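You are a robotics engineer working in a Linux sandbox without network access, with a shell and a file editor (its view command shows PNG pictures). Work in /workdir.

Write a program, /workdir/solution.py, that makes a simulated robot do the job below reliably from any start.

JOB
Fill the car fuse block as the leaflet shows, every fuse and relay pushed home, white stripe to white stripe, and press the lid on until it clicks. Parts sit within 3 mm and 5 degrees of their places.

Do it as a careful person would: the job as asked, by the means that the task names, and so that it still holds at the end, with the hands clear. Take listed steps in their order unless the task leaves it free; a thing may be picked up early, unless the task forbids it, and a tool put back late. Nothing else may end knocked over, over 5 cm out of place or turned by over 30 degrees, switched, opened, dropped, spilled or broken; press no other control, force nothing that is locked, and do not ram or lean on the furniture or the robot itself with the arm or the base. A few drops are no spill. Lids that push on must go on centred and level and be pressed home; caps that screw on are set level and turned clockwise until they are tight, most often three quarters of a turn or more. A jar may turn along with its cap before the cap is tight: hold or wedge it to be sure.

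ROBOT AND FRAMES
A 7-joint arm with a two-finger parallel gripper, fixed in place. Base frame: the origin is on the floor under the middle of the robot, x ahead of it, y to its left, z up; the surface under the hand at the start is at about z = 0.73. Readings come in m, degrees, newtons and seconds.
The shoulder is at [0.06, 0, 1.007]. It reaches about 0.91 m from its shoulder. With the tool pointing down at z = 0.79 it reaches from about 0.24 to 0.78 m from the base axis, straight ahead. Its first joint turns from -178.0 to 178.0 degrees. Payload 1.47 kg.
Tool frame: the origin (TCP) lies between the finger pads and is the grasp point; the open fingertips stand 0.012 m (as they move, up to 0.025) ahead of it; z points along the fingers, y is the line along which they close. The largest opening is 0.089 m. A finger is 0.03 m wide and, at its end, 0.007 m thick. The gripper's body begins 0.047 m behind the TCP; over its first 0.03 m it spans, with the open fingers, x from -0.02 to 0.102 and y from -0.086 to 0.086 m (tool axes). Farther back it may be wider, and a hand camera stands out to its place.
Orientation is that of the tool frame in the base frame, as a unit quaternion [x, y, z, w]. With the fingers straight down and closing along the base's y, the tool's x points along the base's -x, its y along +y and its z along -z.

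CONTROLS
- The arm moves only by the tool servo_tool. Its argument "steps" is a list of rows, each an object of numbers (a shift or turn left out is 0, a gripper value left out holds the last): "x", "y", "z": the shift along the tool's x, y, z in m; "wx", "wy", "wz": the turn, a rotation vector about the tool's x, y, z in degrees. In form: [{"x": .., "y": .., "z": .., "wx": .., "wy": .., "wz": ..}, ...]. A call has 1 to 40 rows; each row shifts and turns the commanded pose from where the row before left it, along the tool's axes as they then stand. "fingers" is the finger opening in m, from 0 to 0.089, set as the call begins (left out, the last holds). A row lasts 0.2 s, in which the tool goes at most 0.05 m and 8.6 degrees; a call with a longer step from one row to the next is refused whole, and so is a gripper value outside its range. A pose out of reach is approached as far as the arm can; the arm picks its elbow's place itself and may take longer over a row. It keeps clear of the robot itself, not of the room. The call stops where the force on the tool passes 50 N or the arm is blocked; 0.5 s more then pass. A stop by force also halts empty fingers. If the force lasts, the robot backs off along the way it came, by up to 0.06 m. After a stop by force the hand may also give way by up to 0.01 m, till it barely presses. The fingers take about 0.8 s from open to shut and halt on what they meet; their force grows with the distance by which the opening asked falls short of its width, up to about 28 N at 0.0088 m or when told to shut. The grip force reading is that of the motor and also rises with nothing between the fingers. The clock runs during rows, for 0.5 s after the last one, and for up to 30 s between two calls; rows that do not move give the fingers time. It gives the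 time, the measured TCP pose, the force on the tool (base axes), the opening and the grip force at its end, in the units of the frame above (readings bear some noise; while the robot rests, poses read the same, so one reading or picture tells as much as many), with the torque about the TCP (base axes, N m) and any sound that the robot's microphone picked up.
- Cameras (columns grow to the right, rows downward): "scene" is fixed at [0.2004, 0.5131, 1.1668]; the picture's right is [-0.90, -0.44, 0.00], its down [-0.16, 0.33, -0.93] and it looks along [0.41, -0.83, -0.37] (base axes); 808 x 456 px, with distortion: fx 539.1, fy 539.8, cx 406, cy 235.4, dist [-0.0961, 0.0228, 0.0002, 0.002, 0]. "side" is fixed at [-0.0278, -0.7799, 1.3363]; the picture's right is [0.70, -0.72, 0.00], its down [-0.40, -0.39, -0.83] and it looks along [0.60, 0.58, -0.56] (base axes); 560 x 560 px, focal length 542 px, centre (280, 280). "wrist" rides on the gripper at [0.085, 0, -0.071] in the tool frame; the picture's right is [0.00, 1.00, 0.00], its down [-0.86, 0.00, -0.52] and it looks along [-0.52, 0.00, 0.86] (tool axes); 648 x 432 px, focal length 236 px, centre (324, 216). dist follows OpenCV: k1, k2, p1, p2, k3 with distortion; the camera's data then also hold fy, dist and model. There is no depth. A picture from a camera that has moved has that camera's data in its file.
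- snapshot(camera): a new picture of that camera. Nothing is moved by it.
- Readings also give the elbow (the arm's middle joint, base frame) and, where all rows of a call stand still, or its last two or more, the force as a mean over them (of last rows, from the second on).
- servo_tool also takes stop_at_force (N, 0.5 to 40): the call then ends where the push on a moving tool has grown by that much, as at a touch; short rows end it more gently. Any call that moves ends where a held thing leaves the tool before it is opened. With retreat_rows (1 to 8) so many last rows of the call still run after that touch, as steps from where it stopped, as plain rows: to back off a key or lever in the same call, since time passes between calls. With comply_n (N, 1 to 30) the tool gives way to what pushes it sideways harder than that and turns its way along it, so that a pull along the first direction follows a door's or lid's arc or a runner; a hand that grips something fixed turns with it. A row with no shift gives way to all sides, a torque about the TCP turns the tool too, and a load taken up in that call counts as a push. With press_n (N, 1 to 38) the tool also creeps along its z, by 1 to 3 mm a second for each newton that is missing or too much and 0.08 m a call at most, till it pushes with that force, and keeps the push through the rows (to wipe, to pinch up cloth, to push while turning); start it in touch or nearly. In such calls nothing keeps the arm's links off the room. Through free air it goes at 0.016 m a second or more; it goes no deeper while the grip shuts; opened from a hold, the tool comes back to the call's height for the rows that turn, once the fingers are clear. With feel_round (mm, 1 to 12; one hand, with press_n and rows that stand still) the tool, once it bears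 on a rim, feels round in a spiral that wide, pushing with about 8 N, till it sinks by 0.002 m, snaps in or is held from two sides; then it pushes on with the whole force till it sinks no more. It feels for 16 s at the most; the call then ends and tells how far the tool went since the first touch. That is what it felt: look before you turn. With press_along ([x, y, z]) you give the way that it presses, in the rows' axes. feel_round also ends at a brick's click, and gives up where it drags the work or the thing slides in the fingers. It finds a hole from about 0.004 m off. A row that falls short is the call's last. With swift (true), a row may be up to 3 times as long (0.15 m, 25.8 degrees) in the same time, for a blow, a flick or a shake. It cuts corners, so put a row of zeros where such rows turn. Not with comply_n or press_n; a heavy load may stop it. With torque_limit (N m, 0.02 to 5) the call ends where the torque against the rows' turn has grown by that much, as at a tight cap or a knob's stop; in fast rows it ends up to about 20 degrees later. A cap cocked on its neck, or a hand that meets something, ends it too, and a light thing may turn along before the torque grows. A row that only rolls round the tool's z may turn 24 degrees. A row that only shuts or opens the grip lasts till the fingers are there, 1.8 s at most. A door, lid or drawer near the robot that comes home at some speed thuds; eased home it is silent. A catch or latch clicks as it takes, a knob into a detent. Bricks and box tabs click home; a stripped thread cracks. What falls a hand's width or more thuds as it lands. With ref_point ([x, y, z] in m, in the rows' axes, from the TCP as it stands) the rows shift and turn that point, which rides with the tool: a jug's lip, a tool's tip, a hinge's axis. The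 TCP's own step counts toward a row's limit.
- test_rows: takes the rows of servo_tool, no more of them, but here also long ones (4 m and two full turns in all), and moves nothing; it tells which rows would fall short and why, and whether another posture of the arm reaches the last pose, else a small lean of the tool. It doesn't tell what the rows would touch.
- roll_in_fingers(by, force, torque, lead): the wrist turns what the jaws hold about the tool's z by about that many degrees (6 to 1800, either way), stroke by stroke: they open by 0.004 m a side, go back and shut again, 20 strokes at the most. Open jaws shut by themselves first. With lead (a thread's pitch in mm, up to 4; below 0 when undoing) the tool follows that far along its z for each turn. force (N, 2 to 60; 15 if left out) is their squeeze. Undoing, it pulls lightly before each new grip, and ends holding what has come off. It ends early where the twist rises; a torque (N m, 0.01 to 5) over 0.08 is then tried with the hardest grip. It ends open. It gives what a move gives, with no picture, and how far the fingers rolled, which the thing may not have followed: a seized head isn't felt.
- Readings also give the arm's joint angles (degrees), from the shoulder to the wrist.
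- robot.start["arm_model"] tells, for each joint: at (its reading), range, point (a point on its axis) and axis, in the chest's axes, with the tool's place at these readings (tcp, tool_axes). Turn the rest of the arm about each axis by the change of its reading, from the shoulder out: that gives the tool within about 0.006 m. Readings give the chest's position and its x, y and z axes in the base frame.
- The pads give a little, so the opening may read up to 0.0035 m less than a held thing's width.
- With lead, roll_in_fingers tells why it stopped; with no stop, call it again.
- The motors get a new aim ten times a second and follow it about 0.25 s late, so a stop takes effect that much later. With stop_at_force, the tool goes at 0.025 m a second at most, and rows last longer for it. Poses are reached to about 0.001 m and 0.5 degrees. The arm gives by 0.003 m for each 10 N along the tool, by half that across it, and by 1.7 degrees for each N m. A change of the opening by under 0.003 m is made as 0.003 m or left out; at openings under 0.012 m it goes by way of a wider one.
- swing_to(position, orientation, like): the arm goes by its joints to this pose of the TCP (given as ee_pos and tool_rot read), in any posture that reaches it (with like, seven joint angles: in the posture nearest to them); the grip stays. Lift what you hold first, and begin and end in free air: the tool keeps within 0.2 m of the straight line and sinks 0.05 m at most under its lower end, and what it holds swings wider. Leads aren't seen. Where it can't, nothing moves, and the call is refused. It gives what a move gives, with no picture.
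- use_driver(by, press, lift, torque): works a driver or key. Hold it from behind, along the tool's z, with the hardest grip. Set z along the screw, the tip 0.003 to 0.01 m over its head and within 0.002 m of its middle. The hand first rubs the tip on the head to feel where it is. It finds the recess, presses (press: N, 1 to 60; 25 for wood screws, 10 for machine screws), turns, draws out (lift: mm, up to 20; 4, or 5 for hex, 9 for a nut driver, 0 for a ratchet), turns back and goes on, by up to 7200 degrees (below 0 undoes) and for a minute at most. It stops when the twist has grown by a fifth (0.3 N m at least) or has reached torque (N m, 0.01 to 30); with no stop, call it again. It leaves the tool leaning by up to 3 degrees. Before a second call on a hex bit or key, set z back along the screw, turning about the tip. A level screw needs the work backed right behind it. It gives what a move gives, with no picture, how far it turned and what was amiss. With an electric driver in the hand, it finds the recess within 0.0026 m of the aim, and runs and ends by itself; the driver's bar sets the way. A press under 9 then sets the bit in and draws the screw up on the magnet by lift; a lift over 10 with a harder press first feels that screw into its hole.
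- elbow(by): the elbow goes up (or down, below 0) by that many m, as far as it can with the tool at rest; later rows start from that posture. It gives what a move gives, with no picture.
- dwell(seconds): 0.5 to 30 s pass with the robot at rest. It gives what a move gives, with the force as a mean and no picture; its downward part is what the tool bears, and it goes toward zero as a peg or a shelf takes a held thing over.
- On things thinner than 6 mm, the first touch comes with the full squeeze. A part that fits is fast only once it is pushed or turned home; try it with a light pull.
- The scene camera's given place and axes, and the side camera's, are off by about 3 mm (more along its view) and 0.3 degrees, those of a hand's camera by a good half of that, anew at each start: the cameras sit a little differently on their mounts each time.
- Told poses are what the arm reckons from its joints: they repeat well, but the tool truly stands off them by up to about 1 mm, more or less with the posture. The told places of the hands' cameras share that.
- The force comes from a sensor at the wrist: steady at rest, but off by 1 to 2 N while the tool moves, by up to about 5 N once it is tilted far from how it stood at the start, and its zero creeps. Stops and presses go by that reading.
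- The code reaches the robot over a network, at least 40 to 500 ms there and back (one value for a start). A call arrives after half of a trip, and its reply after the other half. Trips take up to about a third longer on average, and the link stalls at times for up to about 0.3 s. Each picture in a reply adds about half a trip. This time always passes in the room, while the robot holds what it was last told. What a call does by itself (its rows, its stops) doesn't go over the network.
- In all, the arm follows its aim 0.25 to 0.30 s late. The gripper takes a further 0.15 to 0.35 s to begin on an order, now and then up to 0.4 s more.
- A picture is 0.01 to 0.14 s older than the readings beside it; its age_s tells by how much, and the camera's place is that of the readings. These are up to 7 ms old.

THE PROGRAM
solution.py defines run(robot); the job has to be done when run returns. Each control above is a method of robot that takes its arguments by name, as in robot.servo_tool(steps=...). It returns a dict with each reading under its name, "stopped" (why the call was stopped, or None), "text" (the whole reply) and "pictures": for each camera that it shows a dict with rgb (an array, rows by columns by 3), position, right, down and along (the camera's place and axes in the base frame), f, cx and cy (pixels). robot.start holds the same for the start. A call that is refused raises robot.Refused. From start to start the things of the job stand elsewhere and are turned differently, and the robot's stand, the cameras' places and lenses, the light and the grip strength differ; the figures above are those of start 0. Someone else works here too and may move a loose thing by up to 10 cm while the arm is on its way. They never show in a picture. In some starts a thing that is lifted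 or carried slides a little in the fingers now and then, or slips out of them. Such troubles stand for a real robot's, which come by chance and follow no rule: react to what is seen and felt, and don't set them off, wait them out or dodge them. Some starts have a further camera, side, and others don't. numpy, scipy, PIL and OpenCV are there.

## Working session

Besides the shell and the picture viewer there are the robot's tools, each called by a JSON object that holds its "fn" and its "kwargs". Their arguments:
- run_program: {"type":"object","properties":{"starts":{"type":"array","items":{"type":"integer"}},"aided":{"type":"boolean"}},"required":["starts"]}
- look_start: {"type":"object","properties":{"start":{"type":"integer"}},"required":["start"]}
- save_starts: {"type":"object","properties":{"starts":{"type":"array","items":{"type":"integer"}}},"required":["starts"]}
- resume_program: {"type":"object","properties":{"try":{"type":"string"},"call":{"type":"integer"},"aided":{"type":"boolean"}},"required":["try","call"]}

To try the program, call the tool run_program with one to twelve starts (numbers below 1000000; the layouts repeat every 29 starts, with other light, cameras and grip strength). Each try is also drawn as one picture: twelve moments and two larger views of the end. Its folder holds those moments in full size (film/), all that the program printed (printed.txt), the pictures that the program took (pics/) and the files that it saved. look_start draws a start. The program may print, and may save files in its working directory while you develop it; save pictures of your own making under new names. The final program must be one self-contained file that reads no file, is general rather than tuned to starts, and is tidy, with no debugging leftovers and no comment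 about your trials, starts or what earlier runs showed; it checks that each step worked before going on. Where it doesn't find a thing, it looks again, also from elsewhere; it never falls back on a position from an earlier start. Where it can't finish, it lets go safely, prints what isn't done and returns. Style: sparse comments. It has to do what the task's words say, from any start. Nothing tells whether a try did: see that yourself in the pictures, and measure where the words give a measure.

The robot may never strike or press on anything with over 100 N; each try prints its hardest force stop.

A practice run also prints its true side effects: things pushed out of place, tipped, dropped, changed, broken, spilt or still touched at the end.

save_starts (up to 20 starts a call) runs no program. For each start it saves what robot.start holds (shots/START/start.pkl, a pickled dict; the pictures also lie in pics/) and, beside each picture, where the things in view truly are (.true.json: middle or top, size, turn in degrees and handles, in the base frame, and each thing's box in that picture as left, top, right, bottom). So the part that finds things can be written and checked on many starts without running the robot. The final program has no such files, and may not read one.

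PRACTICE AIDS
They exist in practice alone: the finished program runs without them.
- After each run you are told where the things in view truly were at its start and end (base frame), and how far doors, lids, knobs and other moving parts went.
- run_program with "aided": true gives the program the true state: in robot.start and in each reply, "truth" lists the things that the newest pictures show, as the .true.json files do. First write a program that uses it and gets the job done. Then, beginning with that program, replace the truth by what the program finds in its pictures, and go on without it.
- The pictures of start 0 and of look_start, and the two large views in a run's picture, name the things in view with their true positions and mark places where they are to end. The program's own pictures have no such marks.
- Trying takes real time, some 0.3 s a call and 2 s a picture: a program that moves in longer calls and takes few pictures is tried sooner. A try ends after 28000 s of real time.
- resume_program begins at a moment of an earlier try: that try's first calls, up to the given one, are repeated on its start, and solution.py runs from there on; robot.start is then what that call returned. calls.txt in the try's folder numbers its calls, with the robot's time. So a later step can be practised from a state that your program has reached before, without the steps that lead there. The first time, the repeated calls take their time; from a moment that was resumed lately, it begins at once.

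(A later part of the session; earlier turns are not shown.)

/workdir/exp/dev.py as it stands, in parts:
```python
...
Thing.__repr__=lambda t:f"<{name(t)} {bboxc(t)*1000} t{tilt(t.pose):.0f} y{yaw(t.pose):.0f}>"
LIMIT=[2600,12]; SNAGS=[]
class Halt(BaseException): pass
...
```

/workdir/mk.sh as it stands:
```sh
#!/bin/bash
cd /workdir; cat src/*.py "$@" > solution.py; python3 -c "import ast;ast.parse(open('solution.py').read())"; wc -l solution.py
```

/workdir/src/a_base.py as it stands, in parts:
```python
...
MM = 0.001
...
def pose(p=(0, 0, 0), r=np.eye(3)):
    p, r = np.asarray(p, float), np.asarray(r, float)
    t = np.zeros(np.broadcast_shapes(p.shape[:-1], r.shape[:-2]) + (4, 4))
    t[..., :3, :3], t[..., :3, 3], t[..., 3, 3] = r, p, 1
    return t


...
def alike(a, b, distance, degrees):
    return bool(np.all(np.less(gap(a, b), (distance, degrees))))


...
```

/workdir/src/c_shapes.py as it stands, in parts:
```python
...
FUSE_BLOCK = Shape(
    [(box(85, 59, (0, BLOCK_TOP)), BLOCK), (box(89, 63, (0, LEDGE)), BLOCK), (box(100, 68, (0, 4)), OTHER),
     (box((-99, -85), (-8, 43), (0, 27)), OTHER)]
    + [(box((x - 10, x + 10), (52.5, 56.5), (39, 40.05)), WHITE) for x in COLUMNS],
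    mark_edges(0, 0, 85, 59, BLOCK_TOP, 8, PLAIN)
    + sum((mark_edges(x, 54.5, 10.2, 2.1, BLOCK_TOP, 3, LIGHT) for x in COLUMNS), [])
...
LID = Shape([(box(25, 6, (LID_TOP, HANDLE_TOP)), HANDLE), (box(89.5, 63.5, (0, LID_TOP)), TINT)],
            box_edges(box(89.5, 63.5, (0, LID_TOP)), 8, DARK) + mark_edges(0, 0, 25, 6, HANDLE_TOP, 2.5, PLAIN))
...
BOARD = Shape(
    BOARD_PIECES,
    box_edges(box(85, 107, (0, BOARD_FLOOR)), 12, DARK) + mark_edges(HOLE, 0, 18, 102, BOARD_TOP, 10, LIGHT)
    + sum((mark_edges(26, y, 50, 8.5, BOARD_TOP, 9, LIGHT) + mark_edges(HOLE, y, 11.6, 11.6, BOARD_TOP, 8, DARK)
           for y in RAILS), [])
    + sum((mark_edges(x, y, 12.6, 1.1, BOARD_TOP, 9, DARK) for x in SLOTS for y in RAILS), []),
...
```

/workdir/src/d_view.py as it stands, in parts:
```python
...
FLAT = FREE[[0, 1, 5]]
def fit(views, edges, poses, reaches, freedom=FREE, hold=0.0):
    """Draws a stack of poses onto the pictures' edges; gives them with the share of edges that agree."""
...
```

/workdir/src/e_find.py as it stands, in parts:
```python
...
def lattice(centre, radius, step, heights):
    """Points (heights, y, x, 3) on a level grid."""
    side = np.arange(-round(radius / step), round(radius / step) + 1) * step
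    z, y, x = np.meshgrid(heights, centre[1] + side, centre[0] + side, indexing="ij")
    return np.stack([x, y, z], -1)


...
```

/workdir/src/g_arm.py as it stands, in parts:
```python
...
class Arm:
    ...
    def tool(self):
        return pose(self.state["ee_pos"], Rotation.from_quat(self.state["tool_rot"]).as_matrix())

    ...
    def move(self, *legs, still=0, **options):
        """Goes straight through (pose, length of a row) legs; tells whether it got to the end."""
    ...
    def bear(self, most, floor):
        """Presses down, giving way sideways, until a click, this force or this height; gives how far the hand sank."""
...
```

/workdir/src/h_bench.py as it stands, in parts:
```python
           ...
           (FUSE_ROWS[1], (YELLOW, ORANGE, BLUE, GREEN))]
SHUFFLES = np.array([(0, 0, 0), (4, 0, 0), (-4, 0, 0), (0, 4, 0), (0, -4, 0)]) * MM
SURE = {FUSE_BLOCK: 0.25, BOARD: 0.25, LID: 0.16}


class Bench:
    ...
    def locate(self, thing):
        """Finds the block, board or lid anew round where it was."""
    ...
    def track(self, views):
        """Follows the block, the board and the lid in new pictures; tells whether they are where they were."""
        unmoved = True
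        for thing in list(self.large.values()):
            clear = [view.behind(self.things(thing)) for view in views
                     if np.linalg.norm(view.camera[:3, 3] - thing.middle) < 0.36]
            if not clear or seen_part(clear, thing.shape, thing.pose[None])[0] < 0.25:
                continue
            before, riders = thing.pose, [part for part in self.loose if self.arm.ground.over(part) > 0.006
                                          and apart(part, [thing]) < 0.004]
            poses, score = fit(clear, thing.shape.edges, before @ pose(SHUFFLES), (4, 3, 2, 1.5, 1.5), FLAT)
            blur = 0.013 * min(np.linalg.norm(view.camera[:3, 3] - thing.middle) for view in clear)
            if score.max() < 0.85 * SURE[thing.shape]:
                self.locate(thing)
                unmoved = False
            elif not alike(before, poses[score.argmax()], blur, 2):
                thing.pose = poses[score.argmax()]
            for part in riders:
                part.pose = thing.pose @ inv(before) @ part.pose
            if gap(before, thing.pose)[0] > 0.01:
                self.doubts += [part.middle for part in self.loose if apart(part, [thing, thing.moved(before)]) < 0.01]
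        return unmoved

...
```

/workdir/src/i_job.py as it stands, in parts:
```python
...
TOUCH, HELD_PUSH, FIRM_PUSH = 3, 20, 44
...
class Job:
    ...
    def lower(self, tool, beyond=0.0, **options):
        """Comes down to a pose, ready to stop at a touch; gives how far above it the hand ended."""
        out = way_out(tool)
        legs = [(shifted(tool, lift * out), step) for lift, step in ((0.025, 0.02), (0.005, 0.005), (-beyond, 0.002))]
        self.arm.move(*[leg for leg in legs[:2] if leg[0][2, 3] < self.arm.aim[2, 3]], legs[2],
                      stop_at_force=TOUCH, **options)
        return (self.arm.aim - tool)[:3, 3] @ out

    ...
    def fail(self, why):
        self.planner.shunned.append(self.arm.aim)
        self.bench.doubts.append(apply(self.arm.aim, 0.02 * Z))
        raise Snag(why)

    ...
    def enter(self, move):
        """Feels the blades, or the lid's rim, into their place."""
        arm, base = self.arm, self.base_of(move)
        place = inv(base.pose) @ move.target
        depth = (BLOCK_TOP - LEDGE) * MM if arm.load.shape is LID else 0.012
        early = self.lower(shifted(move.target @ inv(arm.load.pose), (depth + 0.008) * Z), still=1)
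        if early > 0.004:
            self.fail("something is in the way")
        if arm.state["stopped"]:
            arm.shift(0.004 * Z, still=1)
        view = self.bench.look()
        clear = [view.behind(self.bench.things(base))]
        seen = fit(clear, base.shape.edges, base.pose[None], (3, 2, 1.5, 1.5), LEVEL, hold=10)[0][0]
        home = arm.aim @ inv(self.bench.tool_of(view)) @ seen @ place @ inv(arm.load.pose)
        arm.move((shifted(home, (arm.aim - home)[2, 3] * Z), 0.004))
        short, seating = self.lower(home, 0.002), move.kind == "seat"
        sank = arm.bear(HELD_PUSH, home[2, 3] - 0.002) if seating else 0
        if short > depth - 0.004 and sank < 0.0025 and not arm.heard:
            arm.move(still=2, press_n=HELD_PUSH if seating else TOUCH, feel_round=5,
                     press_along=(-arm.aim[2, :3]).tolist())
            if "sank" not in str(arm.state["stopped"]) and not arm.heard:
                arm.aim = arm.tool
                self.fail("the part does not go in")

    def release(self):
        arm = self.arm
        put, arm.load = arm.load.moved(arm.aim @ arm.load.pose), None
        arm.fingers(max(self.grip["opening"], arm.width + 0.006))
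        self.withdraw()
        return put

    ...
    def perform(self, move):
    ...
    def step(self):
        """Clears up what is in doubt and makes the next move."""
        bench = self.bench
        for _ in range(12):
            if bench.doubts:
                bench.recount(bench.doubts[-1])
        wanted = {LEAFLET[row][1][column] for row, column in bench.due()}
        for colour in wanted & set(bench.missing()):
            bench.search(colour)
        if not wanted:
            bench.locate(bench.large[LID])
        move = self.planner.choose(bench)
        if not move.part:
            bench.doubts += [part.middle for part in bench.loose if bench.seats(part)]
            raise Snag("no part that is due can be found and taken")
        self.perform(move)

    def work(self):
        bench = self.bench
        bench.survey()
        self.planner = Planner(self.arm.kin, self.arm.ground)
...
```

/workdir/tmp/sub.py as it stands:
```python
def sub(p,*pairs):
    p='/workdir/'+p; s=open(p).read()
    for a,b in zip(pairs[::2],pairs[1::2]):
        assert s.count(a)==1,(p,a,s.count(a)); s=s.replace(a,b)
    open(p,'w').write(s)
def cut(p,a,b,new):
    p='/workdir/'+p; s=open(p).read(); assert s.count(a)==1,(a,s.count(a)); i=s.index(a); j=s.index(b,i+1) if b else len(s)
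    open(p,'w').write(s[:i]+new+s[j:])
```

```bash
cd /workdir && cat > tmp/ed.py <<'EOF'
exec(open('/workdir/tmp/sub.py').read())
sub('src/h_bench.py','SHUFFLES = np.array([(0, 0, 0), (4, 0, 0), (-4, 0, 0), (0, 4, 0), (0, -4, 0)]) * MM\n',
 'SHUFFLES = pose(lattice((0, 0), 0.012, 0.006, [0]).reshape(-1, 3))\n',
 'SURE = {FUSE_BLOCK: 0.25, BOARD: 0.25, LID: 0.16}\n','SURE = {FUSE_BLOCK: 0.25, BOARD: 0.25, LID: 0.16}\nSTILL_THERE = {FUSE_BLOCK: 0.42, BOARD: 0.47, LID: 0.14}\n',
 'thing.middle) < 0.36]','thing.middle) < 0.3]',
 '''            poses, score = fit(clear, thing.shape.edges, before @ pose(SHUFFLES), (4, 3, 2, 1.5, 1.5), FLAT)
''','''            guesses = before[None] if thing.shape is LID else before @ SHUFFLES
            poses, score = fit(clear, thing.shape.edges, guesses, (4, 3, 2, 1.5, 1.5), FLAT)
            score[np.linalg.norm((poses - before)[:, :3, 3], axis=1) > 0.0035] *= 0.8
''','''            if score.max() < 0.85 * SURE[thing.shape]:
                self.locate(thing)
                unmoved = False
''','''            if score.max() < STILL_THERE[thing.shape]:
                if not thing.trusted:
                    self.locate(thing)
                    thing.trusted, unmoved = alike(before, thing.pose, 0.004, 2), False
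''')
sub('src/i_job.py','''        self.perform(move)

''','''        self.perform(move)
        for thing in bench.large.values():
            thing.trusted = False

''')
cut('src/i_job.py','        short, seating = self.lower(home','    def release(self','''        short, push = self.lower(home, 0.002), HELD_PUSH if move.kind == "seat" else TOUCH
        on_top = short > depth - 0.004
        sank = arm.bear(push, home[2, 3] - 0.002) if on_top or push > TOUCH else 0
        if on_top and sank < 0.0025 and not arm.heard:
            top = arm.tool[2, 3]
            arm.move(still=2, press_n=push, feel_round=5, press_along=(-arm.aim[2, :3]).tolist())
            arm.aim = arm.tool
            if "sank" not in str(arm.state["stopped"]) and not arm.heard and top - arm.tool[2, 3] < 0.006:
                self.fail("the part does not go in")

''')
EOF
python3 tmp/ed.py; grep -h -A3 "feel_round" runs/022_start[169]/log.txt runs/018_start0/log.txt | sed 's/  */ /g' | cut -c1-220 | head -40
```

```text
 582.1 enter<perform {'press_n': 3, 'feel_round': 5} [608.8 53.9 774.9] F [-0.4 -1.1 2. ] w 29.2 stopped in row 2: it sank and bears again, or is held from t the tool went since the first touch: [-0.0019, 0.0004, -0.0126
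 583.4 fingers<release {'fingers': 0.0352} [608.7 53.8 774.8] F [ 0. -1.1 0.2] w 35.6 
 585.3 withdraw<release [608.6 53.8 849.9] F [ 0. -1.1 0.1] w 35.6 
MOVE seat 0.11 <yellow [634.5 53.4 758.3] t0 y90> lean 0,0 w9 g0.06 -> [ 557.6 -167.1 770. ]
--
 692.8 enter<perform {'press_n': 3, 'feel_round': 5} [603.3 -4.1 784. ] F [-0.6 -1.1 1.6] w 29.2 stopped in row 2: it sank and bears again, or is held from t the tool went since the first touch: [0.0009, 0.0021, -0.0126]
 694.4 fingers<release {'fingers': 0.0352} [603.3 -4.2 784. ] F [-0.3 -0.7 -0.1] w 35.6 
 696.2 withdraw<release [603.3 -4.2 853.2] F [-0.2 -0.8 -0.3] w 35.6 
MOVE seat 0.11 <red [578.5 -6.6 758.3] t0 y-90> lean 0,0 w9 g0.06 -> [ 523.9 -192.2 770. ]
--
 1107.6 enter<perform {'press_n': 3, 'feel_round': 5} [553.9 58. 781.3] F [-0.5 -1.3 1.9] w 29.2 stopped in row 2: it sank and bears again, or is held from t the tool went since the first touch: [-0.0013, 0.0011, -0.0123
 1108.9 fingers<release {'fingers': 0.0352} [554. 58. 781.3] F [-0. -1.2 0. ] w 35.6 
 1110.9 withdraw<release [553.6 58.4 853.3] F [ 0.1 -1.5 0.1] w 35.6 
MOVE seat 0.11 <yellow [579.8 56.2 758.3] t0 y90> lean 0,0 w9 g0.06 -> [ 510. -243.8 770. ]
--
 1287.2 enter<perform {'press_n': 3, 'feel_round': 5} [551.8 59.6 776.7] F [-0.3 -1.5 2.1] w 29.2 stopped in row 2: it sank and bears again, or is held from t the tool went since the first touch: [-0.0014, 0.0025, -0.012
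 1288.8 fingers<release {'fingers': 0.0352} [551.8 59.7 776.7] F [-0.1 -1.3 0.2] w 35.6 
 1290.9 withdraw<release [551.8 59.3 862. ] F [ 0.1 -1.2 0.1] w 35.6 
MOVE seat 0.11 <orange [579.8 56.2 758.3] t0 y90> lean 0,0 w9 g0.06 -> [ 543.6 -218.7 770. ]
--
 451.2 enter<perform {'press_n': 20, 'feel_round': 5} [560.8 282.7 801.1] F [-0.3 -0.6 8.1] w 8.3 stopped in row 2: it sank and bears again, or is held from t the tool went since the first touch: [-0.0019, 0.0001, -0.012
 452.5 fingers<release {'fingers': 0.0149} [560.7 282.7 801. ] F [ 0.1 -0. 0.2] w 14.4 
 454.1 withdraw<release [560.2 283.3 850.3] F [ 0.1 -0.1 -0.1] w 14.4 
MOVE rest 2.85 <green [518. 362.5 736.8] t98 y-158> lean 8,0 w29 g0.26 -> [277.9 538.5 734.2]
--
 1005.5 enter<perform {'press_n': 3, 'feel_round': 5} [431.8 419.6 781.4] F [-0.9 -0.1 2.2] w 29.2 stopped in row 2: it sank and bears again, or is held from t the tool went since the first touch: [-0.0032, -0.0024, -0.0
 1007.1 fingers<release {'fingers': 0.0352} [431.8 419.6 781.4] F [-0.7 0.1 -0. ] w 35.3 
 1009.0 withdraw<release [431.8 419.8 853.8] F [-0.7 -0.1 -0.5] w 35.3 
 1014.4 travel<face {'fingers': 0.0889} [ 554.3 -10.2 1044.8] F [ 1.5 -0.1 0.1] w 88.9 [ 127 26 -132 132 33 38 -24]
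--
 1614.2 enter<perform {'press_n': 3, 'feel_round': 5} [445.4 422.5 782.4] F [-1. -0.3 1.8] w 29.2 stopped in row 2: it sank and bears again, or is held from t the tool went since the first touch: [0.0012, 0.0008, -0.012]
 1615.8 fingers<release {'fingers': 0.0352} [445.4 422.5 782.4] F [-0.7 0.1 0.1] w 35.3 
 1617.8 withdraw<release [445.4 422.8 853.6] F [-0.5 0.1 0. ] w 35.3 
 1623.2 travel<face {'fingers': 0.0889} [ 552.9 -8.9 1046.4] F [ 1.7 -0.1 0.2] w 88.9 [ 56 -29 -51 132 -40 40 28]
--
 2263.1 enter<perform {'press_n': 3, 'feel_round': 5} [446.2 422. 782. ] F [-0.9 0. 1.7] w 29.2 stopped in row 2: it sank and bears again, or is held from t the tool went since the first touch: [0.0003, 0.0027, -0.0121]
 2264.4 fingers<release {'fingers': 0.0352} [446.2 421.9 781.8] F [-0.9 0.4 0.2] w 35.3 
 2266.3 withdraw<release [446.4 422.6 852.8] F [-0.6 0.5 -0.4] w 35.3 
 2271.7 travel<face {'fingers': 0.0889} [ 552.5 -10.8 1045.6] F [1.7 0.4 0.1] w 88.6 [ 52 -28 -48 132 -36 39 26]
--
```

```bash
cd /workdir && sed -i 's/^LIMIT=\[2600,12\]/LIMIT=[2800,15]/' exp/dev.py && ./mk.sh exp/dev.py && python3 -m pyflakes solution.py 2>/dev/null | head; cd tmp && python3 -c "
import sys; sys.path.insert(0,'/workdir'); import solution"
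```

```text
1806 solution.py
```

{"fn": "run_program", "kwargs": {"starts": [2,3,4,5,7,8,10,11], "aided": true}}

```text
start 2: the program ran to its end; ended at 1467 s after 814 calls; force stops 1, the hardest at 50 N; side effects: none; picture: runs/029_start2/film.png
truly, at the start (base frame, m): car fuse block middle [0.673, 0.161, 0.75], turned 60.0 degrees; green maxi fuse middle [0.611, 0.4, 0.743], turned 25.0 degrees; red maxi fuse middle [0.484, 0.372, 0.743], turned 34.0 degrees; yellow maxi fuse middle [0.66, 0.359, 0.735], turned 15.0 degrees; orange maxi fuse middle [0.7, 0.385, 0.734], turned 82.0 degrees; yellow maxi fuse middle [0.367, 0.41, 0.734], turned -2.0 degrees; orange maxi fuse middle [0.471, 0.289, 0.74], turned 2.0 degrees; blue maxi fuse middle [0.568, 0.468, 0.751], turned -135.0 degrees; green maxi fuse middle [0.634, 0.336, 0.734], turned -72.0 degrees; grey cube relay middle [0.444, 0.491, 0.744], turned 69.0 degrees; black cube relay middle [0.432, 0.431, 0.744], turned 128.0 degrees; black cube relay middle [0.529, 0.534, 0.744], turned -84.0 degrees; purple cube relay middle [0.665, 0.446, 0.749], turned 0.0 degrees; fuse block lid middle [0.92, 0.054, 0.758], turned 133.0 degrees; fuse and relay board middle [0.537, 0.392, 0.742], turned -45.0 degrees
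truly, at the end (base frame, m): car fuse block middle [0.673, 0.161, 0.75], turned 60.0 degrees; green maxi fuse middle [0.737, 0.197, 0.775], turned 60.0 degrees; red maxi fuse middle [0.667, 0.141, 0.775], turned -120.0 degrees; yellow maxi fuse middle [0.675, 0.088, 0.774], turned -120.0 degrees; orange maxi fuse middle [0.695, 0.124, 0.775], turned -120.0 degrees; yellow maxi fuse middle [0.688, 0.177, 0.775], turned -120.0 degrees; orange maxi fuse middle [0.709, 0.213, 0.775], turned 60.0 degrees; blue maxi fuse middle [0.716, 0.16, 0.774], turned -120.0 degrees; green maxi fuse middle [0.646, 0.104, 0.775], turned -120.0 degrees; grey cube relay middle [0.611, 0.125, 0.777], turned -119.0 degrees; black cube relay middle [0.631, 0.161, 0.777], turned -120.0 degrees; black cube relay middle [0.652, 0.197, 0.777], turned -120.0 degrees; purple cube relay middle [0.673, 0.234, 0.777], turned -120.0 degrees; fuse block lid middle [0.673, 0.161, 0.79], turned 60.0 degrees; fuse and relay board middle [0.54, 0.393, 0.742], turned -44.0 degrees; fuse block leaflet middle [0.941, 0.409, 0.863], turned -35.0 degrees
{}

start 3: the program ran to its end; ended at 1008 s after 552 calls; force stops 1, the hardest at 50 N; side effects: none; picture: runs/029_start3/film.png
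truly, at the start (base frame, m): car fuse block middle [0.637, 0.306, 0.75], turned 89.0 degrees; green maxi fuse middle [0.453, 0.47, 0.743], turned -137.0 degrees; red maxi fuse middle [0.551, 0.537, 0.738], turned 135.0 degrees; yellow maxi fuse middle [0.445, 0.584, 0.738], turned -40.0 degrees; orange maxi fuse middle [0.503, 0.599, 0.737], turned 157.0 degrees; yellow maxi fuse middle [0.309, 0.455, 0.734], turned -122.0 degrees; orange maxi fuse middle [0.372, 0.522, 0.734], turned 137.0 degrees; blue maxi fuse middle [0.538, 0.402, 0.738], turned 60.0 degrees; green maxi fuse middle [0.418, 0.347, 0.739], turned -128.0 degrees; grey cube relay middle [0.442, 0.527, 0.761], turned 135.0 degrees; black cube relay middle [0.418, 0.43, 0.753], turned 137.0 degrees; black cube relay middle [0.482, 0.566, 0.761], turned 135.0 degrees; purple cube relay middle [0.323, 0.51, 0.744], turned -25.0 degrees; fuse block lid middle [0.841, 0.083, 0.758], turned -70.0 degrees; fuse and relay board middle [0.466, 0.463, 0.742], turned -45.0 degrees
truly, at the end (base frame, m): car fuse block middle [0.637, 0.306, 0.75], turned 89.0 degrees; green maxi fuse middle [0.453, 0.469, 0.743], turned -137.0 degrees; red maxi fuse middle [0.504, 0.751, 0.734], turned 97.0 degrees; yellow maxi fuse middle [0.444, 0.584, 0.738], turned -40.0 degrees; orange maxi fuse middle [0.643, 0.369, 0.774], turned 89.0 degrees; yellow maxi fuse middle [0.642, 0.327, 0.775], turned -91.0 degrees; orange maxi fuse middle [0.372, 0.522, 0.734], turned 137.0 degrees; blue maxi fuse middle [0.538, 0.402, 0.738], turned 60.0 degrees; green maxi fuse middle [0.641, 0.243, 0.775], turned -91.0 degrees; grey cube relay middle [0.6, 0.244, 0.777], turned -91.0 degrees; black cube relay middle [0.601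, 0.328, 0.777], turned -91.0 degrees; black cube relay middle [0.601, 0.286, 0.777], turned -91.0 degrees; purple cube relay middle [0.602, 0.37, 0.777], turned -91.0 degrees; fuse block lid middle [0.841, 0.083, 0.758], turned -70.0 degrees; fuse and relay board middle [0.466, 0.463, 0.742], turned -45.0 degrees; air cleaner board middle [0.52, 0.859, 0.549], turned -45.0 degrees
HALTED {'things have moved': 1, 'the part slipped out': 1, 'no part that is due can be found and taken': 14}

start 4: the program ran to its end; ended at 1206 s after 678 calls; force stops 1, the hardest at 50 N; side effects: none; picture: runs/029_start4/film.png
truly, at the start (base frame, m): car fuse block middle [0.576, 0.209, 0.75], turned -128.0 degrees; green maxi fuse middle [0.506, 0.603, 0.734], turned -73.0 degrees; red maxi fuse middle [0.572, 0.366, 0.739], turned -37.0 degrees; yellow maxi fuse middle [0.51, 0.34, 0.743], turned 24.0 degrees; orange maxi fuse middle [0.664, 0.449, 0.734], turned -52.0 degrees; yellow maxi fuse middle [0.482, 0.282, 0.739], turned -129.0 degrees; orange maxi fuse middle [0.579, 0.544, 0.734], turned -59.0 degrees; blue maxi fuse middle [0.427, 0.334, 0.738], turned -23.0 degrees; green maxi fuse middle [0.629, 0.396, 0.734], turned -158.0 degrees; grey cube relay middle [0.39, 0.501, 0.744], turned -81.0 degrees; black cube relay middle [0.462, 0.554, 0.744], turned 143.0 degrees; black cube relay middle [0.336, 0.434, 0.744], turned 96.0 degrees; purple cube relay middle [0.495, 0.433, 0.753], turned 165.0 degrees; fuse block lid middle [0.77, 0.069, 0.758], turned -88.0 degrees
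truly, at the end (base frame, m): car fuse block middle [0.576, 0.209, 0.75], turned -128.0 degrees; green maxi fuse middle [0.61, 0.262, 0.775], turned -128.0 degrees; red maxi fuse middle [0.584, 0.229, 0.775], turned -128.0 degrees; yellow maxi fuse middle [0.584, 0.282, 0.775], turned -128.0 degrees; orange maxi fuse middle [0.558, 0.249, 0.775], turned 52.0 degrees; yellow maxi fuse middle [0.559, 0.196, 0.775], turned 52.0 degrees; orange maxi fuse middle [0.533, 0.163, 0.775], turned 52.0 degrees; blue maxi fuse middle [0.533, 0.216, 0.775], turned 52.0 degrees; green maxi fuse middle [0.507, 0.183, 0.775], turned -128.0 degrees; grey cube relay middle [0.643, 0.237, 0.777], turned 52.0 degrees; black cube relay middle [0.617, 0.204, 0.777], turned 52.0 degrees; black cube relay middle [0.591, 0.171, 0.777], turned 52.0 degrees; purple cube relay middle [0.565, 0.137, 0.777], turned 52.0 degrees; fuse block lid middle [0.576, 0.209, 0.79], turned -128.0 degrees; fuse and relay board middle [0.497, 0.427, 0.742], turned -45.0 degrees
{'the fingers did not close on the part': 1}

start 5: the program ran to its end; ended at 1963 s after 931 calls; force stops 0; side effects: none; picture: runs/029_start5/film.png
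truly, at the start (base frame, m): car fuse block middle [0.68, 0.199, 0.75], turned -118.0 degrees; green maxi fuse middle [0.506, 0.349, 0.743], turned -135.0 degrees; red maxi fuse middle [0.483, 0.264, 0.734], turned 123.0 degrees; yellow maxi fuse middle [0.491, 0.493, 0.734], turned 124.0 degrees; orange maxi fuse middle [0.531, 0.393, 0.743], turned -148.0 degrees; yellow maxi fuse middle [0.594, 0.413, 0.743], turned -50.0 degrees; orange maxi fuse middle [0.662, 0.376, 0.734], turned -33.0 degrees; blue maxi fuse middle [0.437, 0.492, 0.734], turned -5.0 degrees; green maxi fuse middle [0.558, 0.45, 0.743], turned 48.0 degrees; grey cube relay middle [0.53, 0.527, 0.744], turned 19.0 degrees; black cube relay middle [0.546, 0.307, 0.753], turned -62.0 degrees; black cube relay middle [0.382, 0.404, 0.744], turned 24.0 degrees; purple cube relay middle [0.444, 0.31, 0.744], turned -156.0 degrees; fuse block lid middle [0.889, 0.031, 0.758], turned -100.0 degrees; fuse and relay board middle [0.537, 0.392, 0.742], turned -45.0 degrees
truly, at the end (base frame, m): car fuse block middle [0.675, 0.198, 0.75], turned -119.0 degrees; green maxi fuse middle [0.701, 0.255, 0.775], turned 61.0 degrees; red maxi fuse middle [0.68, 0.218, 0.775], turned -119.0 degrees; yellow maxi fuse middle [0.672, 0.272, 0.775], turned 61.0 degrees; orange maxi fuse middle [0.652, 0.235, 0.775], turned 61.0 degrees; yellow maxi fuse middle [0.66, 0.182, 0.775], turned -119.0 degrees; orange maxi fuse middle [0.639, 0.145, 0.775], turned 61.0 degrees; blue maxi fuse middle [0.631, 0.198, 0.775], turned -119.0 degrees; green maxi fuse middle [0.611, 0.161, 0.775], turned 61.0 degrees; grey cube relay middle [0.737, 0.235, 0.777], turned 61.0 degrees; black cube relay middle [0.716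, 0.199, 0.777], turned 61.0 degrees; black cube relay middle [0.696, 0.162, 0.777], turned 61.0 degrees; purple cube relay middle [0.675, 0.125, 0.777], turned 61.0 degrees; fuse block lid middle [0.669, 0.195, 0.798], turned 61.0 degrees; fuse and relay board middle [0.536, 0.392, 0.742], turned -45.0 degrees; fuse block leaflet middle [0.876, 0.44, 0.863], turned -57.0 degrees
{'the part slipped out': 2, 'the fingers did not close on the part': 1}

start 7: the program ran to its end; ended at 1385 s after 851 calls; force stops 2, the hardest at 50 N; side effects: none; picture: runs/029_start7/film.png
truly, at the start (base frame, m): car fuse block middle [0.683, 0.18, 0.75], turned -69.0 degrees; green maxi fuse middle [0.509, 0.611, 0.734], turned -21.0 degrees; red maxi fuse middle [0.624, 0.407, 0.737], turned -16.0 degrees; yellow maxi fuse middle [0.576, 0.533, 0.737], turned -9.0 degrees; orange maxi fuse middle [0.491, 0.442, 0.743], turned 30.0 degrees; yellow maxi fuse middle [0.461, 0.392, 0.743], turned -49.0 degrees; orange maxi fuse middle [0.61, 0.491, 0.738], turned 36.0 degrees; blue maxi fuse middle [0.502, 0.288, 0.738], turned -49.0 degrees; green maxi fuse middle [0.585, 0.356, 0.734], turned 13.0 degrees; grey cube relay middle [0.477, 0.491, 0.761], turned 135.0 degrees; black cube relay middle [0.368, 0.44, 0.744], turned 29.0 degrees; black cube relay middle [0.414, 0.512, 0.744], turned -102.0 degrees; purple cube relay middle [0.48, 0.564, 0.744], turned -169.0 degrees; fuse block lid middle [0.893, 0.009, 0.758], turned 63.0 degrees; fuse and relay board middle [0.501, 0.428, 0.742], turned -45.0 degrees
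truly, at the end (base frame, m): car fuse block middle [0.683, 0.18, 0.75], turned -70.0 degrees; green maxi fuse middle [0.656, 0.237, 0.774], turned -70.0 degrees; red maxi fuse middle [0.671, 0.197, 0.775], turned 110.0 degrees; yellow maxi fuse middle [0.685, 0.158, 0.775], turned 110.0 degrees; orange maxi fuse middle [0.7, 0.119, 0.774], turned 110.0 degrees; yellow maxi fuse middle [0.625, 0.225, 0.775], turned 110.0 degrees; orange maxi fuse middle [0.64, 0.186, 0.775], turned 110.0 degrees; blue maxi fuse middle [0.654, 0.147, 0.775], turned -70.0 degrees; green maxi fuse middle [0.669, 0.107, 0.776], turned 110.0 degrees; grey cube relay middle [0.694, 0.251, 0.777], turned 111.0 degrees; black cube relay middle [0.709, 0.212, 0.777], turned 110.0 degrees; black cube relay middle [0.724, 0.172, 0.777], turned 111.0 degrees; purple cube relay middle [0.739, 0.133, 0.777], turned 110.0 degrees; fuse block lid middle [0.683, 0.18, 0.79], turned -70.0 degrees; fuse and relay board middle [0.497, 0.423, 0.742], turned -47.0 degrees; fuse block leaflet middle [0.792, 0.561, 0.863], turned -47.0 degrees
{'the part slipped out': 3, 'things have moved': 1}

start 8: the program ran to its end; ended at 1308 s after 747 calls; force stops 1, the hardest at 50 N; side effects: none; picture: runs/029_start8/film.png
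truly, at the start (base frame, m): car fuse block middle [0.516, -0.284, 0.75], turned -165.0 degrees; green maxi fuse middle [0.68, 0.028, 0.753], turned 20.0 degrees; red maxi fuse middle [0.647, -0.115, 0.734], turned -131.0 degrees; yellow maxi fuse middle [0.641, 0.075, 0.758], turned 112.0 degrees; orange maxi fuse middle [0.486, -0.082, 0.738], turned 20.0 degrees; yellow maxi fuse middle [0.488, 0.067, 0.739], turned -15.0 degrees; orange maxi fuse middle [0.665, -0.051, 0.743], turned 8.0 degrees; blue maxi fuse middle [0.49, 0.021, 0.739], turned -9.0 degrees; green maxi fuse middle [0.602, -0.02, 0.743], turned 171.0 degrees; grey cube relay middle [0.697, 0.114, 0.744], turned 130.0 degrees; black cube relay middle [0.56, 0.125, 0.744], turned -133.0 degrees; black cube relay middle [0.745, -0.047, 0.744], turned 17.0 degrees; purple cube relay middle [0.552, 0.006, 0.753], turned -2.0 degrees; fuse block lid middle [0.594, -0.517, 0.758], turned 168.0 degrees; fuse and relay board middle [0.607, -0.002, 0.742], turned -90.0 degrees
truly, at the end (base frame, m): car fuse block middle [0.513, -0.28, 0.75], turned -165.0 degrees; green maxi fuse middle [0.572, -0.259, 0.775], turned 15.0 degrees; red maxi fuse middle [0.532, -0.27, 0.775], turned -165.0 degrees; yellow maxi fuse middle [0.491, -0.281, 0.775], turned 15.0 degrees; orange maxi fuse middle [0.451, -0.291, 0.774], turned -165.0 degrees; yellow maxi fuse middle [0.564, -0.227, 0.775], turned 15.0 degrees; orange maxi fuse middle [0.523, -0.238, 0.775], turned 15.0 degrees; blue maxi fuse middle [0.483, -0.249, 0.776], turned -165.0 degrees; green maxi fuse middle [0.442, -0.259, 0.775], turned -165.0 degrees; grey cube relay middle [0.583, -0.298, 0.777], turned 15.0 degrees; black cube relay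 middle [0.502, -0.32, 0.777], turned 15.0 degrees; black cube relay middle [0.543, -0.309, 0.777], turned 15.0 degrees; purple cube relay middle [0.461, -0.331, 0.777], turned 15.0 degrees; fuse block lid middle [0.5, -0.272, 0.797], turned 15.0 degrees; fuse and relay board middle [0.619, 0.001, 0.742], turned -87.0 degrees; fuse block leaflet middle [0.902, -0.223, 0.863], turned -93.0 degrees
{'the fingers did not close on the part': 2}

start 10: the program ran to its end; ended at 1331 s after 716 calls; force stops 0; side effects: none; picture: runs/029_start10/film.png
truly, at the start (base frame, m): car fuse block middle [0.524, -0.217, 0.75], turned 80.0 degrees; green maxi fuse middle [0.706, 0.07, 0.758], turned -150.0 degrees; red maxi fuse middle [0.728, 0.012, 0.737], turned 105.0 degrees; yellow maxi fuse middle [0.607, -0.058, 0.743], turned -11.0 degrees; orange maxi fuse middle [0.645, 0.035, 0.751], turned -1.0 degrees; yellow maxi fuse middle [0.716, -0.071, 0.742], turned 90.0 degrees; orange maxi fuse middle [0.489, -0.055, 0.738], turned -65.0 degrees; blue maxi fuse middle [0.47, 0.024, 0.734], turned 63.0 degrees; green maxi fuse middle [0.663, -0.05, 0.743], turned 168.0 degrees; grey cube relay middle [0.729, -0.117, 0.744], turned -89.0 degrees; black cube relay middle [0.704, 0.129, 0.744], turned 29.0 degrees; black cube relay middle [0.585, 0.12, 0.744], turned -170.0 degrees; purple cube relay middle [0.645, 0.124, 0.744], turned 99.0 degrees; fuse block lid middle [0.576, -0.513, 0.758], turned 53.0 degrees; fuse and relay board middle [0.607, -0.002, 0.742], turned -90.0 degrees
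truly, at the end (base frame, m): car fuse block middle [0.524, -0.217, 0.75], turned 80.0 degrees; green maxi fuse middle [0.518, -0.279, 0.775], turned -100.0 degrees; red maxi fuse middle [0.525, -0.238, 0.775], turned 80.0 degrees; yellow maxi fuse middle [0.55, -0.285, 0.775], turned -100.0 degrees; orange maxi fuse middle [0.54, -0.155, 0.775], turned 80.0 degrees; yellow maxi fuse middle [0.533, -0.197, 0.775], turned 80.0 degrees; orange maxi fuse middle [0.558, -0.244, 0.775], turned 80.0 degrees; blue maxi fuse middle [0.565, -0.203, 0.775], turned -100.0 degrees; green maxi fuse middle [0.573, -0.161, 0.774], turned 80.0 degrees; grey cube relay middle [0.477, -0.272, 0.777], turned -100.0 degrees; black cube relay middle [0.485, -0.231, 0.777], turned -100.0 degrees; black cube relay middle [0.492, -0.19, 0.777], turned -100.0 degrees; purple cube relay middle [0.5, -0.148, 0.777], turned -100.0 degrees; fuse block lid middle [0.524, -0.217, 0.79], turned 80.0 degrees; fuse and relay board middle [0.603, -0.002, 0.742], turned -90.0 degrees; fuse block leaflet middle [0.893, -0.199, 0.863], turned -92.0 degrees
{'the fingers did not close on the part': 3}

start 11: the program ran to its end; ended at 1376 s after 678 calls; force stops 0; side effects: none; picture: runs/029_start11/film.png
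truly, at the start (base frame, m): car fuse block middle [0.666, -0.207, 0.75], turned 178.0 degrees; green maxi fuse middle [0.636, -0.056, 0.734], turned 90.0 degrees; red maxi fuse middle [0.549, -0.059, 0.734], turned 93.0 degrees; yellow maxi fuse middle [0.665, 0.151, 0.734], turned 178.0 degrees; orange maxi fuse middle [0.487, 0.12, 0.738], turned 180.0 degrees; yellow maxi fuse middle [0.406, 0.082, 0.734], turned -8.0 degrees; orange maxi fuse middle [0.686, -0.054, 0.734], turned 70.0 degrees; blue maxi fuse middle [0.529, 0.111, 0.758], turned 61.0 degrees; green maxi fuse middle [0.72, -0.002, 0.738], turned 87.0 degrees; grey cube relay middle [0.484, 0.064, 0.748], turned 164.0 degrees; black cube relay middle [0.57, 0.173, 0.744], turned 149.0 degrees; black cube relay middle [0.691, 0.11, 0.761], turned 90.0 degrees; purple cube relay middle [0.579, 0.11, 0.761], turned 0.0 degrees; fuse block lid middle [0.504, -0.428, 0.758], turned 165.0 degrees
truly, at the end (base frame, m): car fuse block middle [0.666, -0.207, 0.75], turned 178.0 degrees; green maxi fuse middle [0.604, -0.167, 0.775], turned 178.0 degrees; red maxi fuse middle [0.687, -0.202, 0.775], turned 178.0 degrees; yellow maxi fuse middle [0.73, -0.171, 0.775], turned -2.0 degrees; orange maxi fuse middle [0.603, -0.2, 0.774], turned 178.0 degrees; yellow maxi fuse middle [0.645, -0.201, 0.775], turned 178.0 degrees; orange maxi fuse middle [0.688, -0.169, 0.775], turned 178.0 degrees; blue maxi fuse middle [0.646, -0.168, 0.775], turned -2.0 degrees; green maxi fuse middle [0.729, -0.204, 0.775], turned -2.0 degrees; grey cube relay middle [0.728, -0.245, 0.777], turned -2.0 degrees; black cube relay middle [0.686, -0.243, 0.777], turned -2.0 degrees; black cube relay middle [0.644, -0.242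, 0.777], turned -2.0 degrees; purple cube relay middle [0.602, -0.241, 0.777], turned -2.0 degrees; fuse block lid middle [0.666, -0.207, 0.791], turned 178.0 degrees; fuse and relay board middle [0.605, 0.048, 0.742], turned -90.0 degrees; fuse block leaflet middle [0.914, -0.184, 0.863], turned -91.0 degrees
{}
```

```bash
cd /workdir; tmp/S 029; for r in 5 8; do n=$(grep -n "MOVE seat.*<lid" runs/029_start$r/log.txt | head -1 | cut -d: -f1); tmp/L 029_start$r $n 2000 230 | grep -v " pic "; done
```

```text
029_start10: moves  7 rest 13 seat 6 slot 5 stand  feel 7 swings 5 recounts 5 locates 3
91:the fingers did not close on the part;584:the fingers did not close on the part;675:the fingers did not close on the part;
029_start11: moves  5 drag 4 rest 13 seat 7 slot 2 stand  feel 5 swings 5 recounts 5 locates 3

029_start2: moves  5 drag 8 rest 13 seat 7 slot 4 stand  feel 8 swings 5 recounts 7 locates 4
459: 751.6 lower<drag {'stop_at_force': 3, 'fingers': 0.0} [485.5 365.;
029_start3: moves  3 rest 8 seat 3 slot 2 stand  feel 0 swings 7 recounts 16 locates 2
132:things have moved;285: 462.6 bear<push_home [642.4 326.3 816. ] F [-0.2 -0.9 0.8] w 0.0 ;376:the part slipped out;454:no part that is due can be found and taken;463:no part that is due can be found and taken;474:no part that is due can be found and taken;485:no part that is due can be found and taken;494:no part that is due can be found and taken;503:no part that is due can be found and taken;514:no part that is due can be found and taken;523:no part that is due can be found and taken;532:no part that is due can be found and taken;545:no part that is due can be found and taken;554:no part that is due can be found and taken;563:no part that is due can be found and taken;572:no part that is due can be found and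 taken;581:no part that is due can be found and taken;
029_start4: moves  4 rest 13 seat 8 slot 4 stand  feel 7 swings 7 recounts 1 locates 3
249: 392.4 bear<push_home [641. 235.5 820.1] F [-1. 0.3 0.7] w 0.0 sto;362:the fingers did not close on the part;
029_start5: moves  7 drag 9 rest 14 seat 10 slot 4 stand  feel 4 swings 4 recounts 13 locates 4
282:the part slipped out;386:the part slipped out;767:the fingers did not close on the part;
029_start7: moves  6 drag 7 rest 14 seat 8 slot 4 stand  feel 2 swings 2 recounts 11 locates 5
120: 167.8 bear<push_home [706.4 209.9 820.2] F [ 0. -0.6 0.7] w 0.0 s;200:the part slipped out;302:things have moved;410: 582.0 bear<push_home [655.2 235.3 816.5] F [-0.7 -0.6 0.4] w 0.0 ;504:the part slipped out;885:the part slipped out;
029_start8: moves  3 drag 4 rest 13 seat 7 slot 4 stand  feel 3 swings 4 recounts 10 locates 3
267: 422.5 bear<push_home [ 492.7 -285. 816.3] F [-0.4 0.5 1.3] w 0.0 ;398:the fingers did not close on the part;696:the fingers did not close on the part;
MOVE seat 0.13 <lid [609.4 -95.2 757.9] t0 y-10> lean 0,0 w12 g0.05 -> [679.8 199.7 763. ]
 1912.7 travel<approach {f: 0.0889} [607.3 -96.1 837.2] F [ 0.3 -0.1 -0.5] w 88.4 [-36 28 30 105 -17 50 12]
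 1916.2 lower<take {sf: 3, f: 0.018} [607.4 -95.7 796.2] F [ 0. 0.2 -0.2] w 17.6 
 short 0.0
 1917.9 fingers<take {f: 0.0} [607.6 -95.9 796.3] F [-0.1 0.4 -0.1] w 12.0 
 1920.4 take<perform [607. -94.8 891.9] F [ 0. 0.1 -2. ] w 12.0 
 1924.2 travel<carry [678.7 198.6 890.9] F [ 0.1 0.2 -1.9] w 12.0 [ -8 47 42 71 -31 72 -27]
 held <lid [678.2 198.5 852.5] t0 y61> [('fuse block lid', [0.68, 0.2, 0.843], 61.0, 1, [0.814, 0.872])]
 1928.3 lower<enter {sf: 3} [679.2 198.3 845.5] F [ 1.3 -0.7 -1. ] w 12.0 stopped in row 10 
 short 1.1
 1929.6 enter<perform [679.1 199.3 850. ] F [ 0. 0.2 -1.9] w 12.0 
 held <lid [678.8 199.3 811.5] t0 y61> [('fuse block lid', [0.68, 0.201, 0.802], 61.0, 1, [0.773, 0.831])]
 1931.2 enter<perform [680.4 199.8 849.3] F [-0.2 0.2 -1.7] w 12.0 
 1932.7 lower<enter {sf: 3} [679.9 199.5 845.4] F [-0.1 0.4 -2. ] w 12.0 stopped in row 3 
 short 16.3
 1934.1 bear<enter [678.5 198.8 841.1] F [ 0.8 -0.6 -1. ] w 12.0 
 1935.4 bear<enter [678.3 198.1 840.2] F [ 1.9 -0.3 2.7] w 12.0 
 1936.7 bear<enter [678.8 197.3 839. ] F [ 0.5 -0.9 6.9] w 12.0 
 1938.0 bear<enter [678.8 197.3 838.9] F [ 1.1 0. 11.4] w 12.0 
 1939.3 bear<enter [678.6 197.2 838.8] F [ 1.7 0.1 16. ] w 12.0 
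 1940.4 bear<enter [678.8 197.2 838.8] F [-1.1 -0.3 19.3] w 12.0 
 1941.9 bear<enter [678.4 196.8 839.1] F [ 1.4 1. -0.1] w 12.0 
 1943.2 fingers<release {f: 0.018} [678.3 196.6 837.8] F [ 0.5 0.6 -0.1] w 17.6 
 1944.9 withdraw<release [678. 197.1 858.9] F [ 0.1 0.1 -0.5] w 17.6 
 1947.0 travel<push_home {f: 0.0889} [678.7 198.8 849.3] F [ 0.1 0.1 -0.6] w 88.8 [ -7 49 39 74 -32 67 -26]
 1949.2 lower<push_home {sf: 3, f: 0.0} [679.4 198.7 841.7] F [ 2.4 -0.4 -0.2] w 12.0 stopped in row 6 
 short -1.5
 1950.5 bear<push_home [678.9 198.7 841.8] F [ 3.7 -0.2 4.1] w 12.0 
 1951.8 bear<push_home [679.1 198.7 841.5] F [3.8 0.6 8.5] w 12.0 
 1953.1 bear<push_home [679.1 198.7 841.5] F [ 2.4 -0.8 14.1] w 12.0 
 1954.4 bear<push_home [679. 198.7 841.4] F [ 2.5 -0.9 19. ] w 12.0 
 1955.7 bear<push_home [678.7 198.6 841.1] F [ 2.5 -1.5 23.7] w 12.0 
 1957.0 bear<push_home [679.1 198.7 840.4] F [ 5.8 -0.3 27. ] w 12.0 heard: snap
 1958.7 bear<push_home [679. 198.7 840.4] F [ 5.5 0.7 -0.6] w 12.0 
 1960.6 withdraw<push_home [677.5 198.8 860.5] F [ 0.3 0. -1.7] w 12.0 heard: pop
 1962.6 stand_clear<run {f: 0.0889} [621.3 181.6 933.7] F [ 0.5 -0.1 -0.6] w 88.8 
MOVE seat 0.67 <lid [ 594. -518.2 758.1] t0 y168> lean 10,10 w12 g0.07 -> [ 515.9 -284. 763. ]
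 1264.7 travel<approach {f: 0.0889} [ 589.8 -517.8 840. ] F [-0.2 -0.6 0.4] w 88.7 [-32 64 -32 47 37 68 -46]
 1267.7 lower<take {sf: 3, f: 0.018} [ 589.5 -517.1 798. ] F [-0.4 -0.6 0.6] w 18.0 
 short 0.0
 1269.0 fingers<take {f: 0.0} [ 590.4 -516.8 798.1] F [-0.4 -0.7 0.5] w 12.1 
 1271.5 take<perform [ 590.6 -517.2 893.1] F [-0.4 -0.7 -1.5] w 12.1 
 1277.0 travel<carry [ 519.7 -282.9 893.3] F [-0.2 -0.5 -1.2] w 12.1 [ 25 48 -73 96 38 76 109]
 held <lid [ 516.2 -283.8 853.5] t0 y15> [('fuse block lid', [0.516, -0.283, 0.853], 15.0, 0, [0.825, 0.881])]
 1280.5 lower<enter {sf: 3} [ 519.8 -282.8 846.5] F [-0.5 -0.6 -1.1] w 12.1 
 short 0.0
 held <lid [ 516.2 -284. 806.8] t0 y15> [('fuse block lid', [0.516, -0.283, 0.807], 15.0, 0, [0.778, 0.835])]
 1281.7 enter<perform [ 519.8 -282.8 846.1] F [-0.3 -0.6 -1.1] w 12.1 
 1283.3 lower<enter {sf: 3} [ 520. -283.2 838.2] F [-0.1 -0.4 0.7] w 12.1 stopped in row 5 
 short 8.1
 1285.2 bear<enter [ 518.3 -282.4 833.8] F [ 2.2 -2. -0.9] w 12.1 
 1286.3 bear<enter [ 518.7 -282.7 831.6] F [ 2.1 -1.9 2.2] w 12.1 
 1287.4 bear<enter [ 518.7 -282.8 831.4] F [ 1.2 -0.5 9.1] w 12.1 
 1288.5 bear<enter [ 518.7 -282.8 831.4] F [ 0.3 -0.4 16.2] w 12.1 
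 1289.5 bear<enter [ 518.7 -282.9 831.3] F [ 0.6 0.2 21. ] w 12.1 
 1290.6 bear<enter [ 518.7 -282.7 831.5] F [ 1. -0.9 0.4] w 12.1 
 1291.9 fingers<release {f: 0.0181} [ 518.4 -282.6 830.3] F [-0.2 -0.6 0.6] w 18.4 
 1293.5 withdraw<release [ 518.6 -282.5 852.1] F [-0.4 -0.4 0.2] w 18.4 
 1295.3 travel<push_home {f: 0.0889} [ 516.1 -283.7 849.8] F [-0.4 -0.5 0.3] w 88.4 [ 25 45 -69 107 47 63 102]
 1297.4 lower<push_home {sf: 3, f: 0.0} [ 516. -283.8 841.9] F [-0.4 -0.7 0.9] w 12.1 stopped in row 6 
 short -1.4
 1298.5 bear<push_home [ 515.9 -283.6 841.8] F [ 1.8 -1.2 6.5] w 12.1 
 1299.7 bear<push_home [ 516. -283.8 841.7] F [-0.7 0. 13.7] w 12.1 
 1300.8 bear<push_home [ 516. -283.9 841.7] F [ 0.3 0.1 19.7] w 12.1 
 1301.9 bear<push_home [ 515.8 -283.6 841.1] F [ 0.7 -0.3 25.6] w 12.1 
 1303.0 bear<push_home [ 516.2 -283.5 840.5] F [ 0.8 1. 31.7] w 12.1 heard: snap
 1304.3 bear<push_home [ 516.2 -283.4 840.5] F [-0.3 -0.5 1. ] w 12.1 
 1305.8 withdraw<push_home [ 515.9 -282.9 860.8] F [-0.3 -0.3 -1.2] w 12.1 heard: pop
 1307.7 stand_clear<run {f: 0.0889} [ 466.7 -251.7 935.8] F [-0.4 -0.3 0.1] w 88.7 
```

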